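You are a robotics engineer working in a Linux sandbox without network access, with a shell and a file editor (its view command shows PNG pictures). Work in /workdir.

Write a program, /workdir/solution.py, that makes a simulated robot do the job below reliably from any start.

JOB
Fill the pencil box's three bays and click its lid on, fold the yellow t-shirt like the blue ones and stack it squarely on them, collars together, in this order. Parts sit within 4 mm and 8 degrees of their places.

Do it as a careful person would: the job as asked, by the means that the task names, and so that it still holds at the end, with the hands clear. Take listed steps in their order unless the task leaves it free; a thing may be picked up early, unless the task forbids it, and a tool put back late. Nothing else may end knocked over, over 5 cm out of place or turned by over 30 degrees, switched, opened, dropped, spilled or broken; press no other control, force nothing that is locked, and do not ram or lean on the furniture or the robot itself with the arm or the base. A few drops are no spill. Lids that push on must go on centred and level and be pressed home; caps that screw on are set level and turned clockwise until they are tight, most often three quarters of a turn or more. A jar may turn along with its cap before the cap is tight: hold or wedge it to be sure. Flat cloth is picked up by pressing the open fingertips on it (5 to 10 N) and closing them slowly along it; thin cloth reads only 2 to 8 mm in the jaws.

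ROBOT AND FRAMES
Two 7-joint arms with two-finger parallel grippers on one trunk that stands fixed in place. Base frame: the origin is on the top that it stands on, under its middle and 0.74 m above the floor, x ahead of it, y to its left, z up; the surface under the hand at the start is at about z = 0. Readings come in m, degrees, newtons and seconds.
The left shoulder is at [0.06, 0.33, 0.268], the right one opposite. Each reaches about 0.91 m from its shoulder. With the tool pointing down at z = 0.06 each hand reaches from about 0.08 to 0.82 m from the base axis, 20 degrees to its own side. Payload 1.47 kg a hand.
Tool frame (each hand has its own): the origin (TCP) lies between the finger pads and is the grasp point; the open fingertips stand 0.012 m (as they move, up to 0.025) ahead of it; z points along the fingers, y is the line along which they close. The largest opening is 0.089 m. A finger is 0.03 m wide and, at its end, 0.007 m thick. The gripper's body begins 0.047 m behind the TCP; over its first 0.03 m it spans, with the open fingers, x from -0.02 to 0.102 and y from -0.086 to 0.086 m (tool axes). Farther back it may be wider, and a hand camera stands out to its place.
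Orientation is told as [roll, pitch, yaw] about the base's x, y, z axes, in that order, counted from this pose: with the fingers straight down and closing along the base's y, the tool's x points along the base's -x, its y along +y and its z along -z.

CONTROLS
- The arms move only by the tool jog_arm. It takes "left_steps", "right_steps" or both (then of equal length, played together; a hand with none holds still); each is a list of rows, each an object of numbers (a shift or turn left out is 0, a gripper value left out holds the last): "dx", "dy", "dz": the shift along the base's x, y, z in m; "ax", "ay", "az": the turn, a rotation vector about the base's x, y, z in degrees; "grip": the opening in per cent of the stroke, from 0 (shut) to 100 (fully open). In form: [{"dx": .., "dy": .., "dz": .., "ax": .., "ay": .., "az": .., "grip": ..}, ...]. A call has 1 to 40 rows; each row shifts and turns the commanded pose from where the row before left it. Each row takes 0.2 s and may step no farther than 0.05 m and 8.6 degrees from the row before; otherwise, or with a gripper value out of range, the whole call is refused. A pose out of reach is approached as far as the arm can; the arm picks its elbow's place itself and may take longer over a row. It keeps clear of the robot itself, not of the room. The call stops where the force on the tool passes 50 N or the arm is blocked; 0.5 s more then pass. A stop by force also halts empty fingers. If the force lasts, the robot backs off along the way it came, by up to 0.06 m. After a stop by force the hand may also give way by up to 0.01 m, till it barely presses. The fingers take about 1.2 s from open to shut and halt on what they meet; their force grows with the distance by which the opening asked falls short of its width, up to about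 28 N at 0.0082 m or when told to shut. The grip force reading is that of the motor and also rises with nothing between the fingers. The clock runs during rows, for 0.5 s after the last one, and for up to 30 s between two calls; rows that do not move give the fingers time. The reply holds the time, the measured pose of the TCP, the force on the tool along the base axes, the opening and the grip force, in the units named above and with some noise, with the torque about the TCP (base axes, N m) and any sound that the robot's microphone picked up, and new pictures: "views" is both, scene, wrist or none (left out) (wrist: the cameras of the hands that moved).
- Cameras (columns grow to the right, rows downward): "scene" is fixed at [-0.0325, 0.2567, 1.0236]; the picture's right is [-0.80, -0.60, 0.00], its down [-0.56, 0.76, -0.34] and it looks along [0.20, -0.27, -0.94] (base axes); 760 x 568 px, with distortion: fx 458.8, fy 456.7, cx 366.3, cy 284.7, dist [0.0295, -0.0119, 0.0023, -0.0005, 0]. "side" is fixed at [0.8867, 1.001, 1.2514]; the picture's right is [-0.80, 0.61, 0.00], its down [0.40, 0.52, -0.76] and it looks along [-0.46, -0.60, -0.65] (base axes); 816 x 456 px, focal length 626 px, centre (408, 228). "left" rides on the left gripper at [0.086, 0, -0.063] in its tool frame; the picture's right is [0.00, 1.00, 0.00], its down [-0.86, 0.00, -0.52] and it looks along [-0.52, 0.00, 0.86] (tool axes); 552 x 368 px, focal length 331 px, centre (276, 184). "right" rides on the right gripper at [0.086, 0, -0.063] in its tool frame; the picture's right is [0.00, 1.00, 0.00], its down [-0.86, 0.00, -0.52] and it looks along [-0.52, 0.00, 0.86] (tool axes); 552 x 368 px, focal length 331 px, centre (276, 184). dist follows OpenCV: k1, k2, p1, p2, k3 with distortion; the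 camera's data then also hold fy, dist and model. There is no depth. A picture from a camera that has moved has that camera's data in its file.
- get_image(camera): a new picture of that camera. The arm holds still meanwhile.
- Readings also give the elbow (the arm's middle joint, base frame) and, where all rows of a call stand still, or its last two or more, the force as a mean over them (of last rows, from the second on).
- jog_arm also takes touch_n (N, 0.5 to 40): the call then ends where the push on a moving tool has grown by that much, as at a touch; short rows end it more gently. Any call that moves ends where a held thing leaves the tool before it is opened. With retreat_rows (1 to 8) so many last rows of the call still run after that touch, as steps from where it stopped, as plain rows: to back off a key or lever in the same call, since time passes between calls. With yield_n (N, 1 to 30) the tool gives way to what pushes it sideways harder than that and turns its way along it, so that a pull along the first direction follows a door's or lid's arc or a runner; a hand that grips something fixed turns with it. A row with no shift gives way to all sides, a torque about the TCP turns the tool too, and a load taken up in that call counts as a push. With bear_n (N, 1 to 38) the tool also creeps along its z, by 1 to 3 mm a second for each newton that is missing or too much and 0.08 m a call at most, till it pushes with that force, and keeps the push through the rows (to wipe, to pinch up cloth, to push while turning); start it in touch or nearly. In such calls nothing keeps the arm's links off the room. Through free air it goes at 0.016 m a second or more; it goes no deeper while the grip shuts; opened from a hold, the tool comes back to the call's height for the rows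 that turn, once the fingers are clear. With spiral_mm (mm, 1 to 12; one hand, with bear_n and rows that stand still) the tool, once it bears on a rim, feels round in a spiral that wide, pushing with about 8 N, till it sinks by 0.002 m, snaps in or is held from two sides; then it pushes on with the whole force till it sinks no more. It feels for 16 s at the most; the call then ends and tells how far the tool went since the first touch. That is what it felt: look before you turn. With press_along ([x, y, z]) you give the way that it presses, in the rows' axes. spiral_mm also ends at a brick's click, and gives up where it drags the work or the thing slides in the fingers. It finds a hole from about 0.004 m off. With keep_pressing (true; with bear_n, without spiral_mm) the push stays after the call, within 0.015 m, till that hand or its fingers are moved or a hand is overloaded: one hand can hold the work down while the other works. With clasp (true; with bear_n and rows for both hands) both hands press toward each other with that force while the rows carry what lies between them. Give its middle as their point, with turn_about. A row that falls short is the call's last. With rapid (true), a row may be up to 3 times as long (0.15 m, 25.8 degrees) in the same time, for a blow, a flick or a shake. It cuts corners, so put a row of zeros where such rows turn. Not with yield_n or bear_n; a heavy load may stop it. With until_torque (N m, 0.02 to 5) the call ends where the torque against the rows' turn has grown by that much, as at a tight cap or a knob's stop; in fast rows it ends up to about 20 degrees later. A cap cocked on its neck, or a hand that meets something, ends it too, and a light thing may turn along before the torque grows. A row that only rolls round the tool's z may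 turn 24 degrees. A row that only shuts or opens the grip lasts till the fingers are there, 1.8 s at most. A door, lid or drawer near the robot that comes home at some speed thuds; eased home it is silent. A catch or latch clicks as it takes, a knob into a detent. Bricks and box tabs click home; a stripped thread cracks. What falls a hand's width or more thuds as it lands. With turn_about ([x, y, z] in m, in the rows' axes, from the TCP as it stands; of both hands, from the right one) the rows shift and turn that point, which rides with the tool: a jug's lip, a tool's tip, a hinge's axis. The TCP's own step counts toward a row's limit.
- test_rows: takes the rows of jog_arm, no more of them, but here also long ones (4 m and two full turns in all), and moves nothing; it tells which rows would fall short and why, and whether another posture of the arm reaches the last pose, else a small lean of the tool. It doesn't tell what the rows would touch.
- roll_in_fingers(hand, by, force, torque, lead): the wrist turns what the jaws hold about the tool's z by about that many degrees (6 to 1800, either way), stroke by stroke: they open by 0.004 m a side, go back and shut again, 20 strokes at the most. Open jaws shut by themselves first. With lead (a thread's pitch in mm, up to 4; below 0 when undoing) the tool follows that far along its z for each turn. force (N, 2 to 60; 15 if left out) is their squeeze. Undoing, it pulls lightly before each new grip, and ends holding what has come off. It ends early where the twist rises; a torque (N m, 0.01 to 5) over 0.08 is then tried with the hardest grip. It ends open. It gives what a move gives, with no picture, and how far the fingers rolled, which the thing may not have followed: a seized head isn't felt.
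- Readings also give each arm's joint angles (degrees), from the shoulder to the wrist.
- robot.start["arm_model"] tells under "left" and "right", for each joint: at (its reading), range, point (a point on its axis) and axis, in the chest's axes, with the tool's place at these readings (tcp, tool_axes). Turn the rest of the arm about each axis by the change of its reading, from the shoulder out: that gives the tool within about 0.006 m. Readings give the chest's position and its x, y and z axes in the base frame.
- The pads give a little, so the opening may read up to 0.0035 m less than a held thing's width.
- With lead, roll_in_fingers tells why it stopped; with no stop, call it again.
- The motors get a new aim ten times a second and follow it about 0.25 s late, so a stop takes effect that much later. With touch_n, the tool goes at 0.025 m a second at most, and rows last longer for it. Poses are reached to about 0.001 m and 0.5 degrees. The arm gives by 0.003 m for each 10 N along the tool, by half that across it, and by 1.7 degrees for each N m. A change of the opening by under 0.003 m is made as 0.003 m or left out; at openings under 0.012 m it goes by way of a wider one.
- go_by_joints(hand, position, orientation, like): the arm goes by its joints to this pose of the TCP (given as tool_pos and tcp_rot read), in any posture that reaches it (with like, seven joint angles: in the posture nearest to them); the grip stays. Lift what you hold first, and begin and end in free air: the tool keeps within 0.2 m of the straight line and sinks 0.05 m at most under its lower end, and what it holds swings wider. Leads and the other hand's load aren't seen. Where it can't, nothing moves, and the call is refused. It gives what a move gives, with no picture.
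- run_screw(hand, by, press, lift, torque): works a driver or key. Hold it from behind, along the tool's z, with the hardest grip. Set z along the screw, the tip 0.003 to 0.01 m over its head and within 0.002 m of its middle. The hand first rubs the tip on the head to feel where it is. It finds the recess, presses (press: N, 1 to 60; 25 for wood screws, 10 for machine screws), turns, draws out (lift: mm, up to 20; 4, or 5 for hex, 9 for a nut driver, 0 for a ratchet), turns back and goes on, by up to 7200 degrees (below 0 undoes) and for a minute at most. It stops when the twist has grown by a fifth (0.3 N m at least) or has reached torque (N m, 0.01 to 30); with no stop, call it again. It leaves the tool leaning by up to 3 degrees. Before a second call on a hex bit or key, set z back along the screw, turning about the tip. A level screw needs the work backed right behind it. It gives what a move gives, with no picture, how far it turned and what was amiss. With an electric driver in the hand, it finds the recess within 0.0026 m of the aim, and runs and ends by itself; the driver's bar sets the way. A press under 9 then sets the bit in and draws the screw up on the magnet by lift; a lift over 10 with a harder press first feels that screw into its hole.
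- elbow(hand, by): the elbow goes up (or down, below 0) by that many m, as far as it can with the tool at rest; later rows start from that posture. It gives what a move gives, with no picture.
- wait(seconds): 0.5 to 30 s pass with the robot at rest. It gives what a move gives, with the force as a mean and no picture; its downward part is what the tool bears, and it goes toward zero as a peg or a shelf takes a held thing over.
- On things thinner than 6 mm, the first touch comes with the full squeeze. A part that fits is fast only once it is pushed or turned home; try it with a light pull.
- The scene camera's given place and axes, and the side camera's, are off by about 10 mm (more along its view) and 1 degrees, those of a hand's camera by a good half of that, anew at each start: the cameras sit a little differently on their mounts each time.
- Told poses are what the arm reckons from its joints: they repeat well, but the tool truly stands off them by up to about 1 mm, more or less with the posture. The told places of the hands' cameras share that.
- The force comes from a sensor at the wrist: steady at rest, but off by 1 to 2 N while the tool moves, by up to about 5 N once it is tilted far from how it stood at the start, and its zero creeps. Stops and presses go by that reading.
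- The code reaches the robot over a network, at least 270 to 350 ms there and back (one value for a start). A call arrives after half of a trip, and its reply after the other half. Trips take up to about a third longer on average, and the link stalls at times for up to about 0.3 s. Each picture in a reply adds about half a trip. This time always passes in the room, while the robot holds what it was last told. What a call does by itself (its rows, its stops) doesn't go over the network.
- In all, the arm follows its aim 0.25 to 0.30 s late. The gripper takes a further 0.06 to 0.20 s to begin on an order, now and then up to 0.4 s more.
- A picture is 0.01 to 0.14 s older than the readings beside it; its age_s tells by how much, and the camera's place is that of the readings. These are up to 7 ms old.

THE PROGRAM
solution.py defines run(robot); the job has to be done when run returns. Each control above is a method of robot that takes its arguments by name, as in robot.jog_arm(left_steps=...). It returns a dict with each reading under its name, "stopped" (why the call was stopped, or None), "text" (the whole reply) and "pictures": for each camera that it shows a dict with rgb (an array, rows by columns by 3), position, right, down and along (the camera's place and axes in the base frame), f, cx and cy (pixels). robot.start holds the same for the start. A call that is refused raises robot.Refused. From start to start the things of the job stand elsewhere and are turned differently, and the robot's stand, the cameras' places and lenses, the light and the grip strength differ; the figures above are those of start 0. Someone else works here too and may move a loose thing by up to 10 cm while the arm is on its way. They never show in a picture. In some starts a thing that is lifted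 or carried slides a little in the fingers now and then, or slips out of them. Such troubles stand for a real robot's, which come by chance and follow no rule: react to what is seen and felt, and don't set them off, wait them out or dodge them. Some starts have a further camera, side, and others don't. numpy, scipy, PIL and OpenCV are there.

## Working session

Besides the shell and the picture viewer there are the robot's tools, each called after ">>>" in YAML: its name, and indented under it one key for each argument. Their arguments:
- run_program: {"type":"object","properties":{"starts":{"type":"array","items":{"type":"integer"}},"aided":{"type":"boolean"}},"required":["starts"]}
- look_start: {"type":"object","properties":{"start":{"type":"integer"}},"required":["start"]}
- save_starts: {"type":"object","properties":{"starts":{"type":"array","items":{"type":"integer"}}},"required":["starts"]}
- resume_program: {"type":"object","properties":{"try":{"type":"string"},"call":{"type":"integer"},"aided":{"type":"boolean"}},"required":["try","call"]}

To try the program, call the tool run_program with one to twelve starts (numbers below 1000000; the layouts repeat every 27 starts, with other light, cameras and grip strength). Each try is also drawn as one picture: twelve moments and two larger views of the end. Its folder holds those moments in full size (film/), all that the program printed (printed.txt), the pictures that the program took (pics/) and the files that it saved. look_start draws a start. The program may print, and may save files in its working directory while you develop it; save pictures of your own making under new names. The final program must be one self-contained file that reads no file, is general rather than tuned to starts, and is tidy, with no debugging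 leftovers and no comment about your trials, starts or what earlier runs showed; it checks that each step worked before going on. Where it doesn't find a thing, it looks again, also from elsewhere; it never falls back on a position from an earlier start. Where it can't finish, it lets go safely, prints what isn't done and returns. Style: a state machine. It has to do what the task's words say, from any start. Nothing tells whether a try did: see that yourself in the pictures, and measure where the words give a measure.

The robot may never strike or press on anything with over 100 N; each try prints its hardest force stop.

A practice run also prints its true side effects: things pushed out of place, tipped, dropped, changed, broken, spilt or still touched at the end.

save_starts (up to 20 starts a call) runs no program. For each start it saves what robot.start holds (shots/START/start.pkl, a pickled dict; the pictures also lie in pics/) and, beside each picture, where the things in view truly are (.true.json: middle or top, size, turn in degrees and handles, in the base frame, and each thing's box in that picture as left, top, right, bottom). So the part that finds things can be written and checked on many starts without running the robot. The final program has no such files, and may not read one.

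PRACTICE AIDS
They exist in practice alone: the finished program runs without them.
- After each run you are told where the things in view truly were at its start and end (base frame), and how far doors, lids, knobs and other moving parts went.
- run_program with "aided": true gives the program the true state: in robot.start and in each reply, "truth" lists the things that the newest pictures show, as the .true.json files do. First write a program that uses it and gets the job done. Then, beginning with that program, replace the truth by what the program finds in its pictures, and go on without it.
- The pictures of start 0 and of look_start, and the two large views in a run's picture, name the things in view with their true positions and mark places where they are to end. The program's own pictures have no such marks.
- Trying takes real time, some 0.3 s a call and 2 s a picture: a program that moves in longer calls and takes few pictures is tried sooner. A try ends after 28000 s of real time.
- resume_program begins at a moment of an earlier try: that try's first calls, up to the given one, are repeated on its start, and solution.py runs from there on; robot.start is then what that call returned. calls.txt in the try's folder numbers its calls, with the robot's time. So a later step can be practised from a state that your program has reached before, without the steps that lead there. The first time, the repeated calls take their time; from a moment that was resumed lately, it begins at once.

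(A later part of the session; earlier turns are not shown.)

```bash
cd /workdir && ls && cat b.sh && wc -l src/*.py exp/*.py tools/*.py && cat src/00_head.py src/25_stroke.py
```

```text
b.sh
body.pkl
exp
pics
runs
shots
solution.py
src
start0
tools
view
#!/bin/bash
cd /workdir; cat src/[0-8]*.py exp/dev.py "$@" > solution.py
   96 src/00_head.py
  384 src/20_arm.py
   66 src/25_stroke.py
   81 exp/cl.py
   37 exp/dev.py
   21 exp/e1.py
   14 exp/e2.py
   24 exp/e3.py
   31 tools/cam.py
   12 tools/m.py
   41 tools/mock.py
    9 tools/mont.py
   24 tools/nulltest.py
   19 tools/room.py
   24 tools/summ.py
  883 total
"""Fill and close the pencil box, then fold the yellow t-shirt and stack it on the blue ones."""
import cv2
import numpy as np
from scipy import ndimage, optimize
from scipy.spatial.transform import Rotation

HANDS = ("left", "right")
UP = np.array([0.0, 0.0, 1.0])


class Setback(Exception):
    """A step did not work out; the state machine decides what follows."""


class Refusal(Setback):
    """The robot refused a call, and nothing moved."""


# ---------------------------------------------------------------- geometry

def unit(v):
    v = np.asarray(v, float)
    return v / max(np.linalg.norm(v), 1e-12)


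def heading(angle):
    return np.array([np.cos(angle), np.sin(angle)])


def angle_of(v):
    return float(np.arctan2(v[1], v[0]))


def wrap(angle, period=2 * np.pi):
    return (angle + period / 2) % period - period / 2


def turn2(angle):
    c, s = np.cos(angle), np.sin(angle)
    return np.array([[c, -s], [s, c]])


def turn3(vector):
    return Rotation.from_rotvec(vector).as_matrix()


def at_height(xy, z):
    xy = np.asarray(xy, float)[..., :2]
    return np.concatenate([xy, np.broadcast_to(z, xy.shape[:-1])[..., None]], -1)


def tool_axes(camera_side, lean=(0.0, 0.0)):
    """Fingers down, the camera toward the angle camera_side, the fingertips tipped toward lean (radians)."""
    down = turn3(np.multiply.outer(camera_side, UP)) @ np.diag([1.0, -1.0, -1.0])
    return turn3(np.cross(at_height(lean, 0.0), UP)) @ down


def twist(start, end):
    """The rotation vector from one set of axes to another."""
    return Rotation.from_matrix(end @ np.swapaxes(start, -1, -2)).as_rotvec()


def steps_between(start, end, step, turn_step):
    shift = np.linalg.norm(end[0] - start[0], axis=-1).max()
    turn = np.linalg.norm(twist(start[1], end[1]), axis=-1).max()
    return int(max(1, np.ceil(shift / step), np.ceil(turn / turn_step)))


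def between(start, end, count):
    """Evenly spaced poses after start, up to and including end."""
    turn = twist(start[1], end[1])
    return [(start[0] + (end[0] - start[0]) * f, turn3(turn * f) @ start[1]) for f in np.arange(1, count + 1) / count]


def segment_distance(points, a, b):
    a, b = np.asarray(a, float), np.asarray(b, float)
    f = np.clip((points - a) @ (b - a) / max((b - a) @ (b - a), 1e-12), 0, 1)
    return np.linalg.norm(points - a - f[..., None] * (b - a), axis=-1)


class Place:
    """A position and a heading on the table."""

    def __init__(self, xy, angle):
        self.xy = np.array(xy[:2], float)
        self.angle = float(angle)

    def out(self, local):
        return self.xy + np.asarray(local, float) @ turn2(self.angle).T

    def into(self, points):
        return (np.asarray(points, float)[..., :2] - self.xy) @ turn2(self.angle)

    def __repr__(self):
        return "(%.4f, %.4f, %.1f deg)" % (*self.xy, np.degrees(wrap(self.angle)))


# ---------------------------------------------------------------- ways for a hand that works on cloth

TIP = 0.024  # how far nearly shut fingertips stand ahead of the TCP


def tip_pose(point, side, lean):
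    """The pose that puts the lowest corner of the fingertips on a point."""
    axes = tool_axes(side, lean)
    corner = -0.013 * np.clip(axes[..., 2, 0] / 0.2, -1, 1)[..., None] * axes[..., 0]
    return point - axes[..., 2] * TIP - corner, axes


def shifted(offset):
    return lambda pose, tag: ((pose[0] + offset)[None], pose[1][None], np.zeros(1), tag[None])


def carried(point, turn, wish, shoulder):
    """A stage that takes the fingertips to a point, turned since the pinch, leaning as wished or as reach demands."""
    outward = angle_of(point - shoulder)
    spread = [heading(outward + a) * np.radians(size) for size, angles in
              ((0, [0]), (20, [0, 1.3, -1.3, 2.5, -2.5]), (40, [0, 1.0, -1.0, np.pi]), (58, [0, 0.6, -0.6]), (75, [0]))
              for a in angles]

    def stage(pose, tag):
        leans = np.array(spread + [wish, tag[1:]])
        cost = ((leans - wish) ** 2).sum(1) * 0.6 + ((leans - tag[1:]) ** 2).sum(1) * 0.4
        sides = np.full(len(leans), tag[0])
        return (*tip_pose(point, sides + turn, leans), cost, np.column_stack([sides, leans]))
    return stage


class Stroke:
    """Pinch cloth at a point, with the pinched ridge along an angle, and carry it through waypoints.

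    A waypoint is (point, turn since the pinch, wished lean); slack is how far the ridge may be turned from its angle."""

    def __init__(self, point, ridge, waypoints, slack=0.3, opening=0.035):
        self.point, self.ridge, self.waypoints, self.slack, self.opening = point, ridge, waypoints, slack, opening

    def plan(self, rig, hand, others=None, hover=0.09):
        turn, flip, tilt = (g.ravel() for g in np.meshgrid(np.linspace(-1, 1, 5 if self.slack > 0.5 else 3), [0, np.pi],
                                                           np.radians([0, 20, -20, 35, -35, 48, -48])))
        sides = self.ridge + turn * self.slack + flip
        leans = (heading(sides) * tilt).T
        first = (*tip_pose(at_height(self.point, hover), sides, leans), 0.6 * turn ** 2 + 2.0 * tilt ** 2,
                 np.column_stack([sides, leans]))
        stages = [shifted(-UP * hover), shifted(UP * 0.012)]
        stages += [carried(np.array(point), turn, np.array(wish), rig.arms[hand].shoulder)
                   for point, turn, wish in self.waypoints]
        return rig.plan(hand, first, stages + [shifted(UP * 0.07)], others)


def plan_pair(rig, strokes, hover=0.09):
    """Plans for two strokes made together, with the hands either way round."""
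    best = None
    for first_hand in HANDS[::-1]:
        for one, two in (strokes, strokes[::-1]):
            lead = one.plan(rig, first_hand, hover=hover)
            mate = lead and two.plan(rig, other_hand(first_hand), lead.postures, hover)
            if mate and (best is None or lead.cost + mate.cost < sum(p.cost for p in best)):
                best = [lead, mate]
        if best:
            break
    return best
```

```bash
cd /workdir && cat src/20_arm.py
```

```text
# ---------------------------------------------------------------- arms

# The robot's own mast, as capsules (from, to, radius).
MAST = [((0, 0, 0.0), (0, 0, 0.02), 0.056), ((-0.085, 0, 0.075), (0.055, 0, 0.07), 0.038),
        ((0, 0, 0.085), (-0.156, 0, 0.70), 0.02), ((-0.156, 0, 0.70), (-0.156, 0, 0.85), 0.022),
        ((-0.125, 0, 0.79), (-0.125, 0, 0.81), 0.06)]
# The gripper, as balls in its tool frame (x, y, z, radius); the first two are the fingertips.
GRIPPER = [(0, 0.02, 0.0, 0.02), (0, -0.02, 0.0, 0.02), (0, 0.04, -0.045, 0.028), (0, -0.04, -0.045, 0.028),
           (0, 0.055, -0.07, 0.028), (0, -0.055, -0.07, 0.028), (0, 0, -0.09, 0.05), (0, 0, -0.14, 0.05),
           (0.088, 0, -0.07, 0.024), (0.06, 0, -0.1, 0.018), (-0.05, 0, -0.11, 0.032)]
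WIDE_OPEN = 0.0888


class Arm:
    """Kinematics of one arm; every method takes a batch of postures (radians)."""

    def __init__(self, model, chest):
        self.rest = np.radians(model["at"])
        self.low, self.high = np.radians(model["range"]).T
        self.points = np.array(model["point"]) + chest
        self.axes = np.array([unit(a) for a in model["axis"]])
        self.skews = np.cross(np.eye(3)[None], self.axes[:, None])
        self.tcp = np.array(model["tcp"]) + chest
        self.tool = Rotation.from_matrix(np.array(model["tool_axes"]).T).as_matrix()
        self.shoulder = self.points[0]
        self.links, self.centres, self.radii = self._balls()

    def _balls(self):
        shoulder, _, upper, elbow, wrist, _, flange = self.points
        a = self.axes
        knuckle = wrist + a[4] * ((elbow - wrist) @ a[4])
        head = flange + a[6] * ((wrist - flange) @ a[6])
        balls = [(0, shoulder - UP * z, 0.058) for z in (0.07, 0.14, 0.21)] + [(0, shoulder - UP * 0.25, 0.07)]
        balls += [(1, shoulder + a[1] * s, 0.056) for s in (-0.03, 0.03, 0.065, -0.065)]
        balls += [(1, shoulder + (upper - shoulder) * f, r) for f, r in ((0.25, 0.085), (0.5, 0.06), (0.75, 0.058))]
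        balls += [(2, elbow + a[3] * s, 0.052) for s in (-0.055, 0, 0.055)]
        balls += [(3, knuckle + (wrist - knuckle) * f, r)
                  for f, r in ((0.12, 0.075), (0.3, 0.055), (0.48, 0.048), (0.66, 0.048), (0.83, 0.05))]
        balls += [(4, wrist + a[5] * s, 0.048) for s in (-0.04, 0.04)]
        balls += [(5, head, 0.05), (5, (head + flange) / 2, 0.048)]
        balls += [(6, self.tcp + self.tool @ b[:3], b[3]) for b in GRIPPER[::-1]]
        return tuple(np.array(column) for column in zip(*balls))

    def frames(self, q):
        change = (q - self.rest)[..., None, None]
        turns = np.eye(3) + np.sin(change) * self.skews + (1 - np.cos(change)) * (self.skews @ self.skews)
        shifts = self.points - np.einsum("njab,jb->nja", turns, self.points)
        for j in range(1, 7):
            shifts[:, j] = shifts[:, j - 1] + np.einsum("nab,nb->na", turns[:, j - 1], shifts[:, j])
            turns[:, j] = turns[:, j - 1] @ turns[:, j]
        return turns, shifts

    def pose(self, q):
        turns, shifts = self.frames(q)
        return turns[:, 6] @ self.tcp + shifts[:, 6], turns[:, 6] @ self.tool

    def balls(self, q):
        turns, shifts = self.frames(q)
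        return np.einsum("nmab,mb->nma", turns[:, self.links], self.centres) + shifts[:, self.links]

    def solve(self, q, pose, rounds):
        """Least-motion steps toward a pose, as the robot takes them. Gives the postures and how far they miss."""
        for remaining in range(rounds, -1, -1):
            turns, shifts = self.frames(q)
            tcp = turns[:, 6] @ self.tcp + shifts[:, 6]
            error = np.hstack([pose[0] - tcp, twist(turns[:, 6] @ self.tool, pose[1]) * 0.3])
            miss = np.linalg.norm(error, axis=1)
            if not remaining or miss.max() < 2e-4:
                break
            spin = np.einsum("njab,jb->nja", turns, self.axes)
            lever = tcp[:, None] - np.einsum("njab,jb->nja", turns, self.points) - shifts
            jac = np.concatenate([np.cross(spin, lever), spin * 0.3], 2)
            gram = jac.transpose(0, 2, 1) @ jac + 5e-5 * np.eye(6)
            step = (jac @ np.linalg.solve(gram, error[..., None]))[..., 0]
            step /= np.maximum(1, np.abs(step).max(1, keepdims=True) / 0.5)
            q = np.clip(q + step, self.low, self.high)
        return q, miss

    def spare(self, q):
        """Room to the nearest joint limit, or to a fully stretched elbow."""
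        return np.minimum(np.minimum(q - self.low, self.high - q).min(-1), q[:, 3] - np.radians(30))

    def postures(self, pose, near):
        """Postures that reach a batch of poses, from a spread of guesses, and which pose each one reaches."""
        position, axes = pose
        sense = self.axes[0, 2]
        wrist = position - axes[:, :, 2] * 0.25 - self.shoulder
        aim = sense * np.arctan2(wrist[:, 1], wrist[:, 0])
        side = np.arctan2(axes[:, 1, 0] + axes[:, 0, 1], axes[:, 0, 0] - axes[:, 1, 1])
        stretch = np.linalg.norm(wrist, axis=1)
        guesses = np.tile(near, (12, len(position), 1))
        for guess, swing in zip(guesses, np.radians([0, 20, -20, 50, -50, 90, -90, 130, -130, 165, -165])):
            guess[:] = [0, 0, swing, 0, 0, 1.2, 0]
            guess[:, 0], guess[:, 6] = wrap(aim - swing), wrap(aim - sense * side)
            guess[:, 1], guess[:, 3] = (3 * stretch - 1.4) * np.cos(swing), 3.1 - 2.6 * stretch
        which = np.tile(np.arange(len(position)), len(guesses))
        q = np.clip(guesses.reshape(-1, 7), self.low + 0.1, self.high - 0.1)
        q, miss = self.solve(q, (position[which], axes[which]), 12)
        return q[miss < 0.001], which[miss < 0.001]


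class Plan:
    """Poses for one hand, the postures to begin them in, and the postures that the arm passes through."""

    def __init__(self, hand, poses, postures, cost):
        self.hand, self.poses, self.postures, self.cost = hand, poses, postures, cost


class Rig:
    """Moves the two arms along ways that keep them off the room, the mast and each other."""
    GAP = 0.012
    LIMIT_GAP = 0.06

    def __init__(self, robot):
        self.robot = robot
        self.now = dict(robot.start)
        chest = np.array(robot.start["chest position"])
        self.arms = {h: Arm(robot.start["arm_model"][h], chest) for h in HANDS}
        self.walls = []
        self.heaps = {}
        self.random = np.random.default_rng(0)

    # readings

    def call(self, control, **arguments):
        try:
            reply = getattr(self.robot, control)(**arguments)
        except self.robot.Refused as refusal:
            raise Refusal("%s was refused: %s" % (control, refusal)) from None
        self.now.update(reply)
        return reply

    def joints(self, hand):
        return np.radians(self.now[hand + "_joint angles"])

    def pose(self, hand):
        turn = Rotation.from_euler("xyz", self.now[hand + "_tcp_rot"], degrees=True).as_matrix()
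        return np.array(self.now[hand + "_tool_pos"]), turn @ np.diag([-1.0, 1.0, -1.0])

    def width(self, hand):
        return self.now[hand + "_gripper_width"]

    def force(self, hand):
        return np.array(self.now[hand + "_wrist_force"])

    def picture(self, camera):
        return View(self.call("get_image", camera=camera)["pictures"][camera])

    # planning

    def clearance(self, hand, q, other):
        """The smallest gap round each posture, with the other arm in the posture `other` (None: ignore it)."""
        arm = self.arms[hand]
        moving = arm.links > 0
        balls, radii = arm.balls(q)[:, moving], arm.radii[moving]
        gap = balls[..., 2] + 0.015
        gap[:, -2:] = 1.0
        for normal, offset in self.walls:
            gap = np.minimum(gap, balls[..., :2] @ normal - offset)
        for a, b, radius in MAST:
            gap = np.minimum(gap, segment_distance(balls, a, b) - radius)
        outer = arm.links[moving] > 3
        own = segment_distance(balls[:, outer], arm.shoulder * [1, 1, 0], arm.shoulder) - 0.085
        gap[:, outer] = np.minimum(gap[:, outer], own)
        gap = (gap - radii).min(1)
        return gap if other is None else np.minimum(gap, self.gap_between_arms(hand, q, other))

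    def gap_between_arms(self, hand, q, other):
        arm, neighbour = self.arms[hand], self.arms[other_hand(hand)]
        ours, theirs = arm.balls(q), neighbour.balls(other[None])[0]
        apart = (ours ** 2).sum(-1)[..., None] + (theirs ** 2).sum(-1) - 2 * ours @ theirs.T
        return (np.sqrt(np.maximum(apart, 0)) - neighbour.radii - arm.radii[:, None]).min((1, 2))

    def risk(self, hand, q, other):
        """A cost for postures near obstacles or joint limits; infinite where they are too near."""
        gap, spare = self.clearance(hand, q, other), self.arms[hand].spare(q)
        cost = 2000 * np.maximum(0.04 - gap, 0) ** 2 + 10 * np.maximum(0.25 - spare, 0) ** 2
        return np.where((gap < self.GAP) | (spare < self.LIMIT_GAP), np.inf, cost)

    def rehearse(self, hand, q, start, end, others):
        """Follow a batch of straight moves. Gives the last postures and the highest risk on the way."""
        arm = self.arms[hand]
        count = steps_between(start, end, 0.04, 0.3)
        q, worst = q.copy(), np.zeros(len(q))
        for k, pose in enumerate(between(start, end, count), 1):
            live = np.isfinite(worst)
            if not live.any():
                break
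            after, miss = arm.solve(q[live], (pose[0][live], pose[1][live]), 3)
            other = None if others[0] is None else others[0] + (others[1] - others[0]) * k / count
            risk = self.risk(hand, after, other)
            risk[(miss > 0.0015) | (np.abs(after - q[live]).max(1) > 0.7)] = np.inf
            worst[live], q[live] = np.maximum(worst[live], risk), after
        return q, worst

    def plan(self, hand, first, stages=(), others=None, width=10):
        """Beam search through choices of poses.

        first is (positions, axes, costs, tags); each stage maps a pose and its tag to further choices of that form.
        others holds the other arm's posture for each pose. Gives None if no chain of choices can be followed."""
        others = others or [None] * (len(stages) + 1)
        q, which = self.arms[hand].postures(first[:2], self.joints(hand))
        if not len(q):
            return None
        cost = (first[2][which] + self.risk(hand, q, others[0]) + 0.15 * np.abs(q[:, 4])
                + 0.04 * np.linalg.norm(q - self.joints(hand), axis=1))
        beam = [(cost[k], [(first[0][which[k]], first[1][which[k]])], [q[k]], first[3][which[k]])
                for k in varied_best(cost, q, 3 * width)]
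        for index, stage in enumerate(stages):
            if not beam:
                break
            choices = [stage(poses[-1], tag) for _, poses, _, tag in beam]
            parent = np.repeat(np.arange(len(beam)), [len(c[0]) for c in choices])
            positions, axes, cost, tags = (np.concatenate(column) for column in zip(*choices))
            start = tuple(np.array([entry[1][-1][k] for entry in beam])[parent] for k in (0, 1))
            q, risk = self.rehearse(hand, np.array([entry[2][-1] for entry in beam])[parent], start,
                                    (positions, axes), others[index:index + 2])
            cost = cost + risk + np.array([entry[0] for entry in beam])[parent]
            beam = [(cost[k], beam[parent[k]][1] + [(positions[k], axes[k])], beam[parent[k]][2] + [q[k]], tags[k])
                    for k in varied_best(cost, q, width if len(cost) > len(beam) else len(beam))]
        return Plan(hand, beam[0][1], beam[0][2], beam[0][0]) if beam else None

    def headroom(self, hand, q, floor):
        """How far the moving parts stay over the floor height and off the heaps on the table."""
        arm = self.arms[hand]
        balls, radii = arm.balls(q)[:, arm.links > 1], arm.radii[arm.links > 1]
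        gap = balls[..., 2] - floor
        for a, b, radius in self.heaps.values():
            gap = np.minimum(gap, segment_distance(balls, a, b) - radius)
        return (gap - radii).min(1)

    def gaps(self, hand, q, floor):
        other = self.joints(other_hand(hand))
        return np.array([self.clearance(hand, q, other).min(), self.headroom(hand, q, floor).min()])

    def open_way(self, hand, a, b, floor, gap):
        return (self.gaps(hand, np.linspace(a, b, int(np.abs(b - a).max() / 0.04) + 2), floor) > gap).all()

    def joint_route(self, hand, goal, floor):
        """Postures to pass through on the way to the goal: straight if possible, else by two random trees."""
        arm, start = self.arms[hand], self.joints(hand)
        if self.gaps(hand, goal[None], floor)[0] < self.GAP / 2:
            raise Setback("the other arm is in the way of the %s one" % hand)
        gap = np.minimum([0.03, 0.01], self.gaps(hand, np.array([start, goal]), floor)) - 0.004
        if self.open_way(hand, start, goal, floor, gap):
            return [goal]
        trees = [([start], [-1]), ([goal], [-1])]
        for attempt in range(3000):
            aim = start + (goal - start) * self.random.random(7) + self.random.normal(0, 0.3 + attempt / 2000, 7)
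            aim = np.clip(aim, arm.low + 0.1, arm.high - 0.1)
            for side in (attempt % 2, 1 - attempt % 2):
                nodes, parents = trees[side]
                nearest = int(np.argmin(np.linalg.norm((np.array(nodes) - aim)[:, :6], axis=1)))
                if side == attempt % 2:
                    aim = nodes[nearest] + (aim - nodes[nearest]) / max(1, np.linalg.norm(aim - nodes[nearest]) / 0.8)
                if not self.open_way(hand, nodes[nearest], aim, floor, gap):
                    break
                nodes.append(aim)
                parents.append(nearest)
            else:
                return self.shorten(hand, branch(*trees[0])[::-1] + branch(*trees[1])[1:], floor, gap)
        raise Setback("no free way for the %s arm" % hand)

    def shorten(self, hand, route, floor, gap):
        kept = [0]
        while kept[-1] < len(route) - 1:
            kept.append(next(k for k in range(len(route) - 1, kept[-1], -1)
                             if k == kept[-1] + 1 or self.open_way(hand, route[kept[-1]], route[k], floor, gap)))
        return [route[k] for k in kept[1:]]

    # moving

    def swing(self, hand, goal):
        """Go straight in joint space, in pieces short enough for the robot to accept."""
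        arm, start = self.arms[hand], self.joints(hand)
        track, axes = arm.pose(np.linspace(start, goal, 12))
        if (segment_distance(track, track[0], track[-1]).max() < 0.17
                and track[:, 2].min() > min(track[0, 2], track[-1, 2]) - 0.04):
            angles = Rotation.from_matrix(axes[-1] @ np.diag([-1.0, 1.0, -1.0])).as_euler("xyz", degrees=True)
            try:
                return unhindered(self.call("go_by_joints", hand=hand, position=track[-1].tolist(),
                                            orientation=angles.tolist(), like=np.degrees(goal).tolist()))
            except Refusal:
                if np.abs(goal - start).max() < 0.5:
                    return unhindered(self.follow(hand, [(track[k], axes[k]) for k in (5, 11)]))
        self.swing(hand, (start + goal) / 2)
        return self.swing(hand, goal)

    def travel(self, plan, floor=0.05):
        """Bring the hand through free air to the beginning of a plan."""
        for posture in self.joint_route(plan.hand, plan.postures[0], floor):
            self.swing(plan.hand, posture)

    def stand_clear(self, hand, postures, sight=None):
        """If need be, take an arm away from these postures of the other arm, and out of a cone of sight.

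        sight is (eye, target, radius at the target)."""
        arm = self.arms[hand]

        def room(q):
            gap = np.min([self.gap_between_arms(hand, q, posture) for posture in postures], 0)
            if sight is not None:
                eye, target, radius = sight
                balls = arm.balls(q)[:, arm.links > 1]
                spread = radius * np.clip((eye[2] - balls[..., 2]) / eye[2], 0, 1)
                gap = np.minimum(gap, (segment_distance(balls, eye, target) - spread).min(1))
            return gap

        if room(self.joints(hand)[None])[0] > 0.05:
            return
        bearing, distance, height = (g.ravel() for g in np.meshgrid(np.radians(np.arange(0, 360, 20)),
                                                                    [0.22, 0.33, 0.45], [0.2, 0.35]))
        now = self.pose(hand)
        sides = bearing + angle_of(now[1][:, 0]) - angle_of(now[0] - arm.shoulder)
        spots = at_height(arm.shoulder[:2] + (heading(bearing) * distance).T, height)
        q, _ = arm.postures((spots, tool_axes(sides, np.zeros((len(sides), 2)))), self.joints(hand))
        cost = (self.risk(hand, q, self.joints(other_hand(hand))) + 100 * np.maximum(0.08 - room(q), 0)
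                + 100 * np.maximum(-self.headroom(hand, q, 0.1), 0) + np.linalg.norm(q - self.joints(hand), axis=1))
        self.travel(Plan(hand, [], [q[np.argmin(cost)]], 0))

    def rows(self, ways, step=0.045, starts=None):
        """Rows that take one or both hands through their poses in step with each other."""
        rows = {hand: [] for hand in ways}
        last = dict(starts or {hand: self.pose(hand) for hand in ways})
        for ends in zip(*ways.values()):
            count = max(steps_between(last[hand], end, step, np.radians(8.4)) for hand, end in zip(ways, ends))
            for hand, end in zip(ways, ends):
                row = np.r_[end[0] - last[hand][0], np.degrees(twist(last[hand][1], end[1]))] / count
                rows[hand] += [dict(zip(("dx", "dy", "dz", "ax", "ay", "az"), row.tolist())) for _ in range(count)]
                last[hand] = end
        return rows

    def jog(self, rows, **options):
        for first in range(0, len(next(iter(rows.values()))), 40):
            reply = self.call("jog_arm", **{h + "_steps": r[first:first + 40] for h, r in rows.items()}, **options)
            if reply["stopped"]:
                break
        return reply

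    def follow(self, hand, poses, step=0.045, opening=None, **options):
        rows = self.rows({hand: poses}, step)
        if opening is not None:
            rows[hand][0].update(grip_row(opening))
        return self.jog(rows, **options)

    def grip(self, hand, opening):
        if abs(self.width(hand) - opening) > 0.003:
            self.jog({hand: [grip_row(opening)]})


def other_hand(hand):
    return HANDS[1 - HANDS.index(hand)]


def grip_row(opening):
    return {"grip": float(np.clip(opening / WIDE_OPEN * 100, 0, 100))}


def unhindered(reply):
    if reply["stopped"]:
        raise Setback(reply["stopped"])
    return reply


def varied_best(cost, q, count):
    """Indices of the cheapest postures, leaving out near copies of cheaper ones."""
    kept = []
    for k in np.argsort(cost):
        if len(kept) == count or not np.isfinite(cost[k]):
            break
        if not kept or np.abs(q[kept] - q[k]).max(1).min() > 0.2 + 0.02 * len(kept):
            kept.append(k)
    return kept


def branch(nodes, parents):
    """The postures from the newest node of a tree back to its root."""
    route, index = [], len(nodes) - 1
    while index >= 0:
        route.append(nodes[index])
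        index = parents[index]
    return route
```

```bash
cd /workdir && cat exp/dev.py exp/cl.py exp/e3.py; cat tools/mock.py tools/cam.py
```

```text
import time, pickle, os, sys, builtins
_T0=time.time()
_LOG=sys.stdout if 'START' in os.environ else open('log.txt','w',buffering=1)
def log(*a): builtins.print(*a,file=_LOG)
START=int(os.environ['START']) if 'START' in os.environ else int(os.getcwd().split('start')[-1].split('_')[0])
if 'View' not in globals():
    class View:
        def __init__(s,p): s.p=p
_call=Rig.call
_n=[0]
def _logged(self,control,**a):
    t=time.time(); _n[0]+=1
    try: r=_call(self,control,**a)
    except Setback as e:
        log('  #%d'%_n[0],e); raise
    hs=[h for h in HANDS if a.get('hand')==h or h+'_steps' in a]
    log('  #%d %s real %.1f (%.0f) t=%s'%(_n[0],control,time.time()-t,time.time()-_T0,r.get('time_s')),(r.get('stopped') or '')[:90],*[(h[0],r[h+'_tool_pos'],r[h+'_wrist_force'],r[h+'_gripper_width']) for h in hs if h+'_tool_pos' in r],*[(k,r[k]) for k in r if 'sound' in k or 'heard' in k or 'short' in k])
    if 'START' not in os.environ:
        with open('calls.pkl','ab') as f: pickle.dump((control,a,{k:v for k,v in r.items() if k!='pictures'}),f)
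    return r
Rig.call=_logged
def setup(robot):
    if 'arm_model' not in robot.start:
        log('no arm model'); robot.start['arm_model']=pickle.load(open('/workdir/shots/0/start.pkl','rb'))['arm_model']
    rig=Rig(robot)
    sys.path.insert(0,'/workdir/tools'); import cam
    th=cam.truth(START%27)
    lid=th['pencil box lid']; a=np.radians(lid['yaw'])
    table=Place(Place(lid['centre'],a).out((0,-0.05)),a)
    u,v=heading(a),heading(a+np.pi/2)
    rig.walls=[(u,u@table.out((-0.37,0))),(-v,-v@table.out((0,0.54)))]
    return rig,table,th
def shirt(rig):
    for t in rig.now.get('truth',[]):
        if t['name']=='yellow t-shirt':
            log('    shirt',{k:t[k] for k in t if k not in('name','corners','box')}); return t

def look(rig,hand,xy,height=0.56):
    out=unit(xy-rig.arms[hand].shoulder[:2]); P=[];A=[];C=[]
    for back in (0.03,0.12,0.22):
      for da in np.radians(np.arange(0,360,30)):
        cam=at_height(xy-out*back,height); along=unit(at_height(xy,0)-cam)
        up=at_height(heading(angle_of(out)+da),0); up=unit(up-along*(up@along))
        t=np.radians(37)
        z=along*np.cos(t)+up*np.sin(t); x=up*np.cos(t)-along*np.sin(t)
        z=along*np.cos(t)-up*np.sin(t)*-1
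        R=np.array([x,np.cross(z,x),z]).T
        t=np.radians(26)
        z=along*np.cos(t)+up*np.sin(t); x=up*np.cos(t)-along*np.sin(t)
        R=np.array([x,np.cross(z,x),z]).T
        P.append(cam-R@[0.086,0,-0.063]);A.append(R);C.append(back*3)
    plan=rig.plan(hand,(np.array(P),np.array(A),np.array(C),np.zeros(len(C))))
    if not plan: raise Setback('no look')
    p,R=plan.poses[0]; rig.stand_clear(other_hand(hand),plan.postures,(p+R@[0.086,0,-0.063],at_height(xy,0),0.3))
    rig.travel(plan); rig.grip(hand,WIDE_OPEN)
    rig.picture(hand); return shirt(rig)
def park(rig,hand,xy,z=0.3):
    sides=np.radians(np.arange(0,360,30))
    plan=rig.plan(hand,(np.tile(at_height(xy,z),(12,1)),tool_axes(sides,np.zeros((12,2))),np.zeros(12),sides),others=[rig.joints(other_hand(hand))])
    if not plan: raise Setback('no park')
    rig.travel(plan)
def perform(rig,plans,opening=0.035,mode='touch',closing=3,pics=(),step=0.048,depth=0.0,above=0.008):
    if not plans or not all(plans): raise Setback('no plan')
    log('plans',[(p.hand,round(p.cost,2),[int(np.degrees(np.arccos(-a[2,2]))) for _,a in p.poses]) for p in plans])
    rig.stand_clear(other_hand(plans[0].hand),plans[0].postures[:1] if len(plans)>1 else plans[0].postures)
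    for p in plans:
        rig.grip(p.hand,opening); rig.travel(p)
    both=lambda rows:{p.hand:[dict(r) for r in rows] for p in plans}
    def join(*parts): return {p.hand:sum((x[p.hand] for x in parts),[]) for p in plans}
    shut=both([grip_row(o) for o in np.linspace(opening,0,closing+1)[1:]])
    if mode=='touch':
        rig.jog(rig.rows({p.hand:[(p.poses[1][0]+UP*above,p.poses[1][1])] for p in plans}))
        for p in plans: rig.jog({p.hand:[dict(dz=-0.005)]*4},touch_n=3)
        head=join(both([dict(dz=-0.0015)]),shut)
        starts={p.hand:(rig.pose(p.hand)[0]-UP*0.0015,p.poses[1][1]) for p in plans}
    else:
        starts={p.hand:(p.poses[1][0]+UP*depth,p.poses[1][1]) for p in plans}
        head=join(rig.rows({h:[(s[0]+UP*0.012,s[1]),(s[0]+UP*0.003,s[1]),s] for h,s in starts.items()}),both([{}]),shut)
    if mode=='split':
        rig.jog(head); head=both([])
    first=2
    for k in pics:
        rig.jog(join(head,rig.rows({p.hand:p.poses[first:k+4] for p in plans},step,starts)),views='both'); shirt(rig); first=k+4
        head=both([]); starts={p.hand:p.poses[k+3] for p in plans}
    rig.jog(join(head,rig.rows({p.hand:p.poses[first:-1] for p in plans},step,starts),both([{},grip_row(opening)]),
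        rig.rows({p.hand:p.poses[-1:] for p in plans},0.04,{p.hand:p.poses[-2] for p in plans})))
def calib_touch(rig,T):
    for hand,uv in (('left',(0.1,0.25)),('right',(0.35,0.35))):
        for lean in (0,20,-20,35,-35,-48):
            side=angle_of(T.out(uv)-rig.arms[hand].shoulder[:2])+np.pi/2
            pose=tip_pose(at_height(T.out(uv),0.06),side,heading(side)*np.radians(lean))
            plan=rig.plan(hand,(pose[0][None],pose[1][None],np.zeros(1),np.zeros((1,1))),[shifted(-UP*0.06)],[rig.joints(other_hand(hand))]*2)
            if not plan: continue
            rig.travel(plan,0.03)
            for o in ((0,0.02,0.035,0.05,0.065,0.089) if lean==0 else (0,0.035)):
                rig.follow(hand,[(pose[0]-UP*0.054,pose[1])]); rig.grip(hand,o)
                rig.jog({hand:[dict(dz=-0.003)]*10},touch_n=4)
                log('TOUCH',hand,lean,o,'tipz %.4f'%(rig.pose(hand)[0][2]-pose[0][2]+0.06),rig.force(hand))
            rig.follow(hand,[pose])
        if hand=='left': park(rig,hand,T.out((-0.05,-0.3)))
def calib_body(rig,T,hand):
    rng=np.random.default_rng(START); out=[]
    arm=rig.arms[hand]
    for it in range(40):
        p=np.r_[rng.uniform(-0.3,0.3),rng.uniform(-0.2,0.2),rng.uniform(0.17,0.45)]
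        pose=tip_pose(p,rng.uniform(0,7),rng.normal(0,0.3,2))
        plan=rig.plan(hand,(pose[0][None],pose[1][None],np.zeros(1),np.zeros((1,1))),others=[rig.joints(other_hand(hand))])
        if not plan or plan.cost>0.8: continue
        try: rig.travel(plan,0.13)
        except Setback as e: log('travel',e); continue
        for k in range(10):
            z=rng.uniform(0.03,0.5)
            aim=[np.r_[-0.25*max(z-0.085,0),0,z],np.r_[arm.shoulder[:2],z*0.7]][k%3==2]+rng.normal(0,0.04,3)
            d=unit(aim-rig.pose(hand)[0])*0.012
            r=rig.call('test_rows',**{hand+'_steps':[dict(dx=d[0],dy=d[1],dz=d[2])]*40})
            out.append((hand,rig.joints(hand),rig.joints(other_hand(hand)),d,r['text']))
        pickle.dump(out,open('body.pkl','wb'))
def run(robot):
    rig,T,th=setup(robot)
    if START==13: return calib_touch(rig,T)
    if START==17: return calib_body(rig,T,'right')
    if START==1: return calib_body(rig,T,'left')
    k=START//27
    s=th['yellow t-shirt']; c=np.array(s['centre'][:2])
    rig.heaps['shirt']=(at_height(c,0),at_height(c,0.03),0.085)
    P2,P3=(np.array(s['own_corners'][i][:2]) for i in (2,3))
    H=Place(c,angle_of(P3-P2))
    P2=H.out(H.into(P2)+(0,-0.03)); P3=H.out(H.into(P3)+(0.0,0.012))
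    N=(0,0)
    half=[0.21,0.21,0.2,0.22,0.21,0.21,0.21,0.21,0.21][k]
    ridge=[0,0,0,0,1,1,1,0,1][k]*np.pi/2
    mode,closing,depth=[('touch',3,0),('touch',1,0),('split',3,0.002),('split',1,0.002),('touch',3,0),('split',3,0.001),('plain',1,0.002),('plain',2,0.003),('plain',2,0.0)][k]
    S=Place(T.out((0.1,0.3)),T.angle+np.pi/2)
    def path(sg,turn):
        return [(at_height(S.out((-0.17,sg*0.14-0.08)),0.25),turn*0.5,N),(at_height(S.out((-0.2,sg*half)),0.38),turn,N),(at_height(S.out((-0.1,sg*half)),0.2),turn,N),(at_height(S.out((0.05,sg*half)),0.05),turn,N),(at_height(S.out((0.14,sg*half)),0.012),turn,N)]
    turn=wrap(T.angle+np.pi-H.angle); log('turn',turn,H.into(P2),H.into(P3))
    t=time.time()
    plans=plan_pair(rig,[Stroke(P2,H.angle+0.3+ridge,path(-1,turn-0.3)),Stroke(P3,H.angle+0.8+ridge,path(1,turn-0.8))],0.13)
    log('plan time',time.time()-t)
    perform(rig,plans,0.04,mode,closing,pics=(1,),depth=depth,above=0.01)
    s=look(rig,'left',S.xy)
"""Kinematic stand-in for the robot: checks that a script plans and runs."""
import sys,os,runpy,numpy as np
sys.path.insert(0,'/workdir/tools')
from cam import start,truth
from scipy.spatial.transform import Rotation
class Mock:
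    class Refused(Exception): pass
    def __init__(s,i,G):
        s.start=start(i); s.start['truth']=list(truth(i).values()); s.G=G
        s.arms={h:G['Arm'](s.start['arm_model'][h],np.array(s.start['chest position'])) for h in('left','right')}
        s.q={h:np.radians(s.start[h+'_joint angles']) for h in s.arms}; s.w={h:.0888 for h in s.arms}; s.t=0
    def reply(s,stopped=None):
        r=dict(stopped=stopped,text='',time_s=round(s.t,1),truth=s.start['truth'],pictures=s.start['pictures'])
        for h,a in s.arms.items():
            p,R=a.pose(s.q[h][None])
            r[h+'_tool_pos']=p[0].round(4).tolist(); r[h+'_tcp_rot']=Rotation.from_matrix(R[0]@np.diag([-1.,1,-1])).as_euler('xyz',degrees=True).tolist()
            r[h+'_joint angles']=np.degrees(s.q[h]).round(1).tolist(); r[h+'_gripper_width']=s.w[h]; r[h+'_wrist_force']=[0,0,0]
        return r
    def jog_arm(s,left_steps=None,right_steps=None,touch_n=None,**k):
        for h,rows in(('left',left_steps),('right',right_steps)):
            if not rows: continue
            a=s.arms[h];p,R=a.pose(s.q[h][None]);p,R=p[0],R[0]
            for r in rows:
                p=p+[r.get(x,0) for x in('dx','dy','dz')];R=Rotation.from_rotvec([r.get(x,0) for x in('ax','ay','az')],degrees=True).as_matrix()@R
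                if touch_n: p[2]=max(p[2],0.022)
                q,m=a.solve(s.q[h][None],(p,R),5);s.q[h]=q[0];s.t+=.2
                if m[0]>.003: print('FALLS SHORT',p)
                if 'grip' in r: s.w[h]=max(.004,r['grip']*.000888)
        s.t+=.9
        return s.reply()
    def go_by_joints(s,hand,position,orientation,like):
        s.t+=1+np.abs(np.radians(like)-s.q[hand]).max(); s.q[hand]=np.radians(like); return s.reply()
    def get_image(s,camera): s.t+=.6; return s.reply()
    def test_rows(s,**k): return s.reply()
    def wait(s,seconds): s.t+=seconds; return s.reply()
if __name__=='__main__':
  for i in sys.argv[1:]:
    os.environ['START']=i; print('=====',i)
    G=runpy.run_path('/workdir/solution.py')
    try: G['run'](Mock(int(i)%27,G))
    except G['Setback'] as e: print('SETBACK',e)
import numpy as np,cv2,pickle,json,glob
def proj(p,P):
    d=np.asarray(P,float)-p['position']
    z=d@np.array(p['along']); x=d@np.array(p['right'])/z; y=d@np.array(p['down'])/z
    if 'dist' in p:
        k1,k2,p1,p2,k3=p['dist']; r2=x*x+y*y; g=1+k1*r2+k2*r2*r2+k3*r2**3
        x,y=x*g+2*p1*x*y+p2*(r2+2*x*x),y*g+p1*(r2+2*y*y)+2*p2*x*y
        z=np.where(r2>1.6,-1,z)
    u=p['cx']+p['f']*x; v=p['cy']+p.get('fy',p['f'])*y
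    return np.stack([np.where(z>0,u,-9),np.where(z>0,v,-9)],-1)
def ortho(p,x0,x1,y0,y1,res,z=0):
    X,Y=np.meshgrid(np.arange(x0,x1,res),np.arange(y1,y0,-res))
    uv=proj(p,np.stack([X,Y,0*X+z],-1)).astype(np.float32)
    return cv2.remap(p['rgb'],uv[...,0],uv[...,1],cv2.INTER_CUBIC)[:,:,::-1].copy()
def start(i): return pickle.load(open(f'/workdir/shots/{i}/start.pkl','rb'))
def truth(i):
    th={}
    for f in sorted(glob.glob(f'/workdir/shots/{i}/pics/*.true.json')):
        for t in json.load(open(f))['things']: th.setdefault(t['name'],t)
    return th
def loadpic(f):
    p=json.load(open(f[:-4]+'.json'))
    p={k:(np.array(v) if isinstance(v,list) else v) for k,v in p.items()}
    p['rgb']=cv2.imread(f)[:,:,::-1].copy(); return p
def grid(im,x0,x1,y0,y1,res,st=.1):
    for x in np.arange(np.ceil(x0/st)*st,x1,st):
        u=int(round((x-x0)/res))
        cv2.putText(im,'%.1f'%x,(u-10,10),0,.3,(0,255,255),1)
        for y in np.arange(np.ceil(y0/st)*st,y1,st):
            v=int(round((y1-y)/res)); cv2.circle(im,(u,v),1,(0,0,255),-1); cv2.putText(im,'%.1f'%y,(0,v+3),0,.3,(0,255,255),1)
    return im
```

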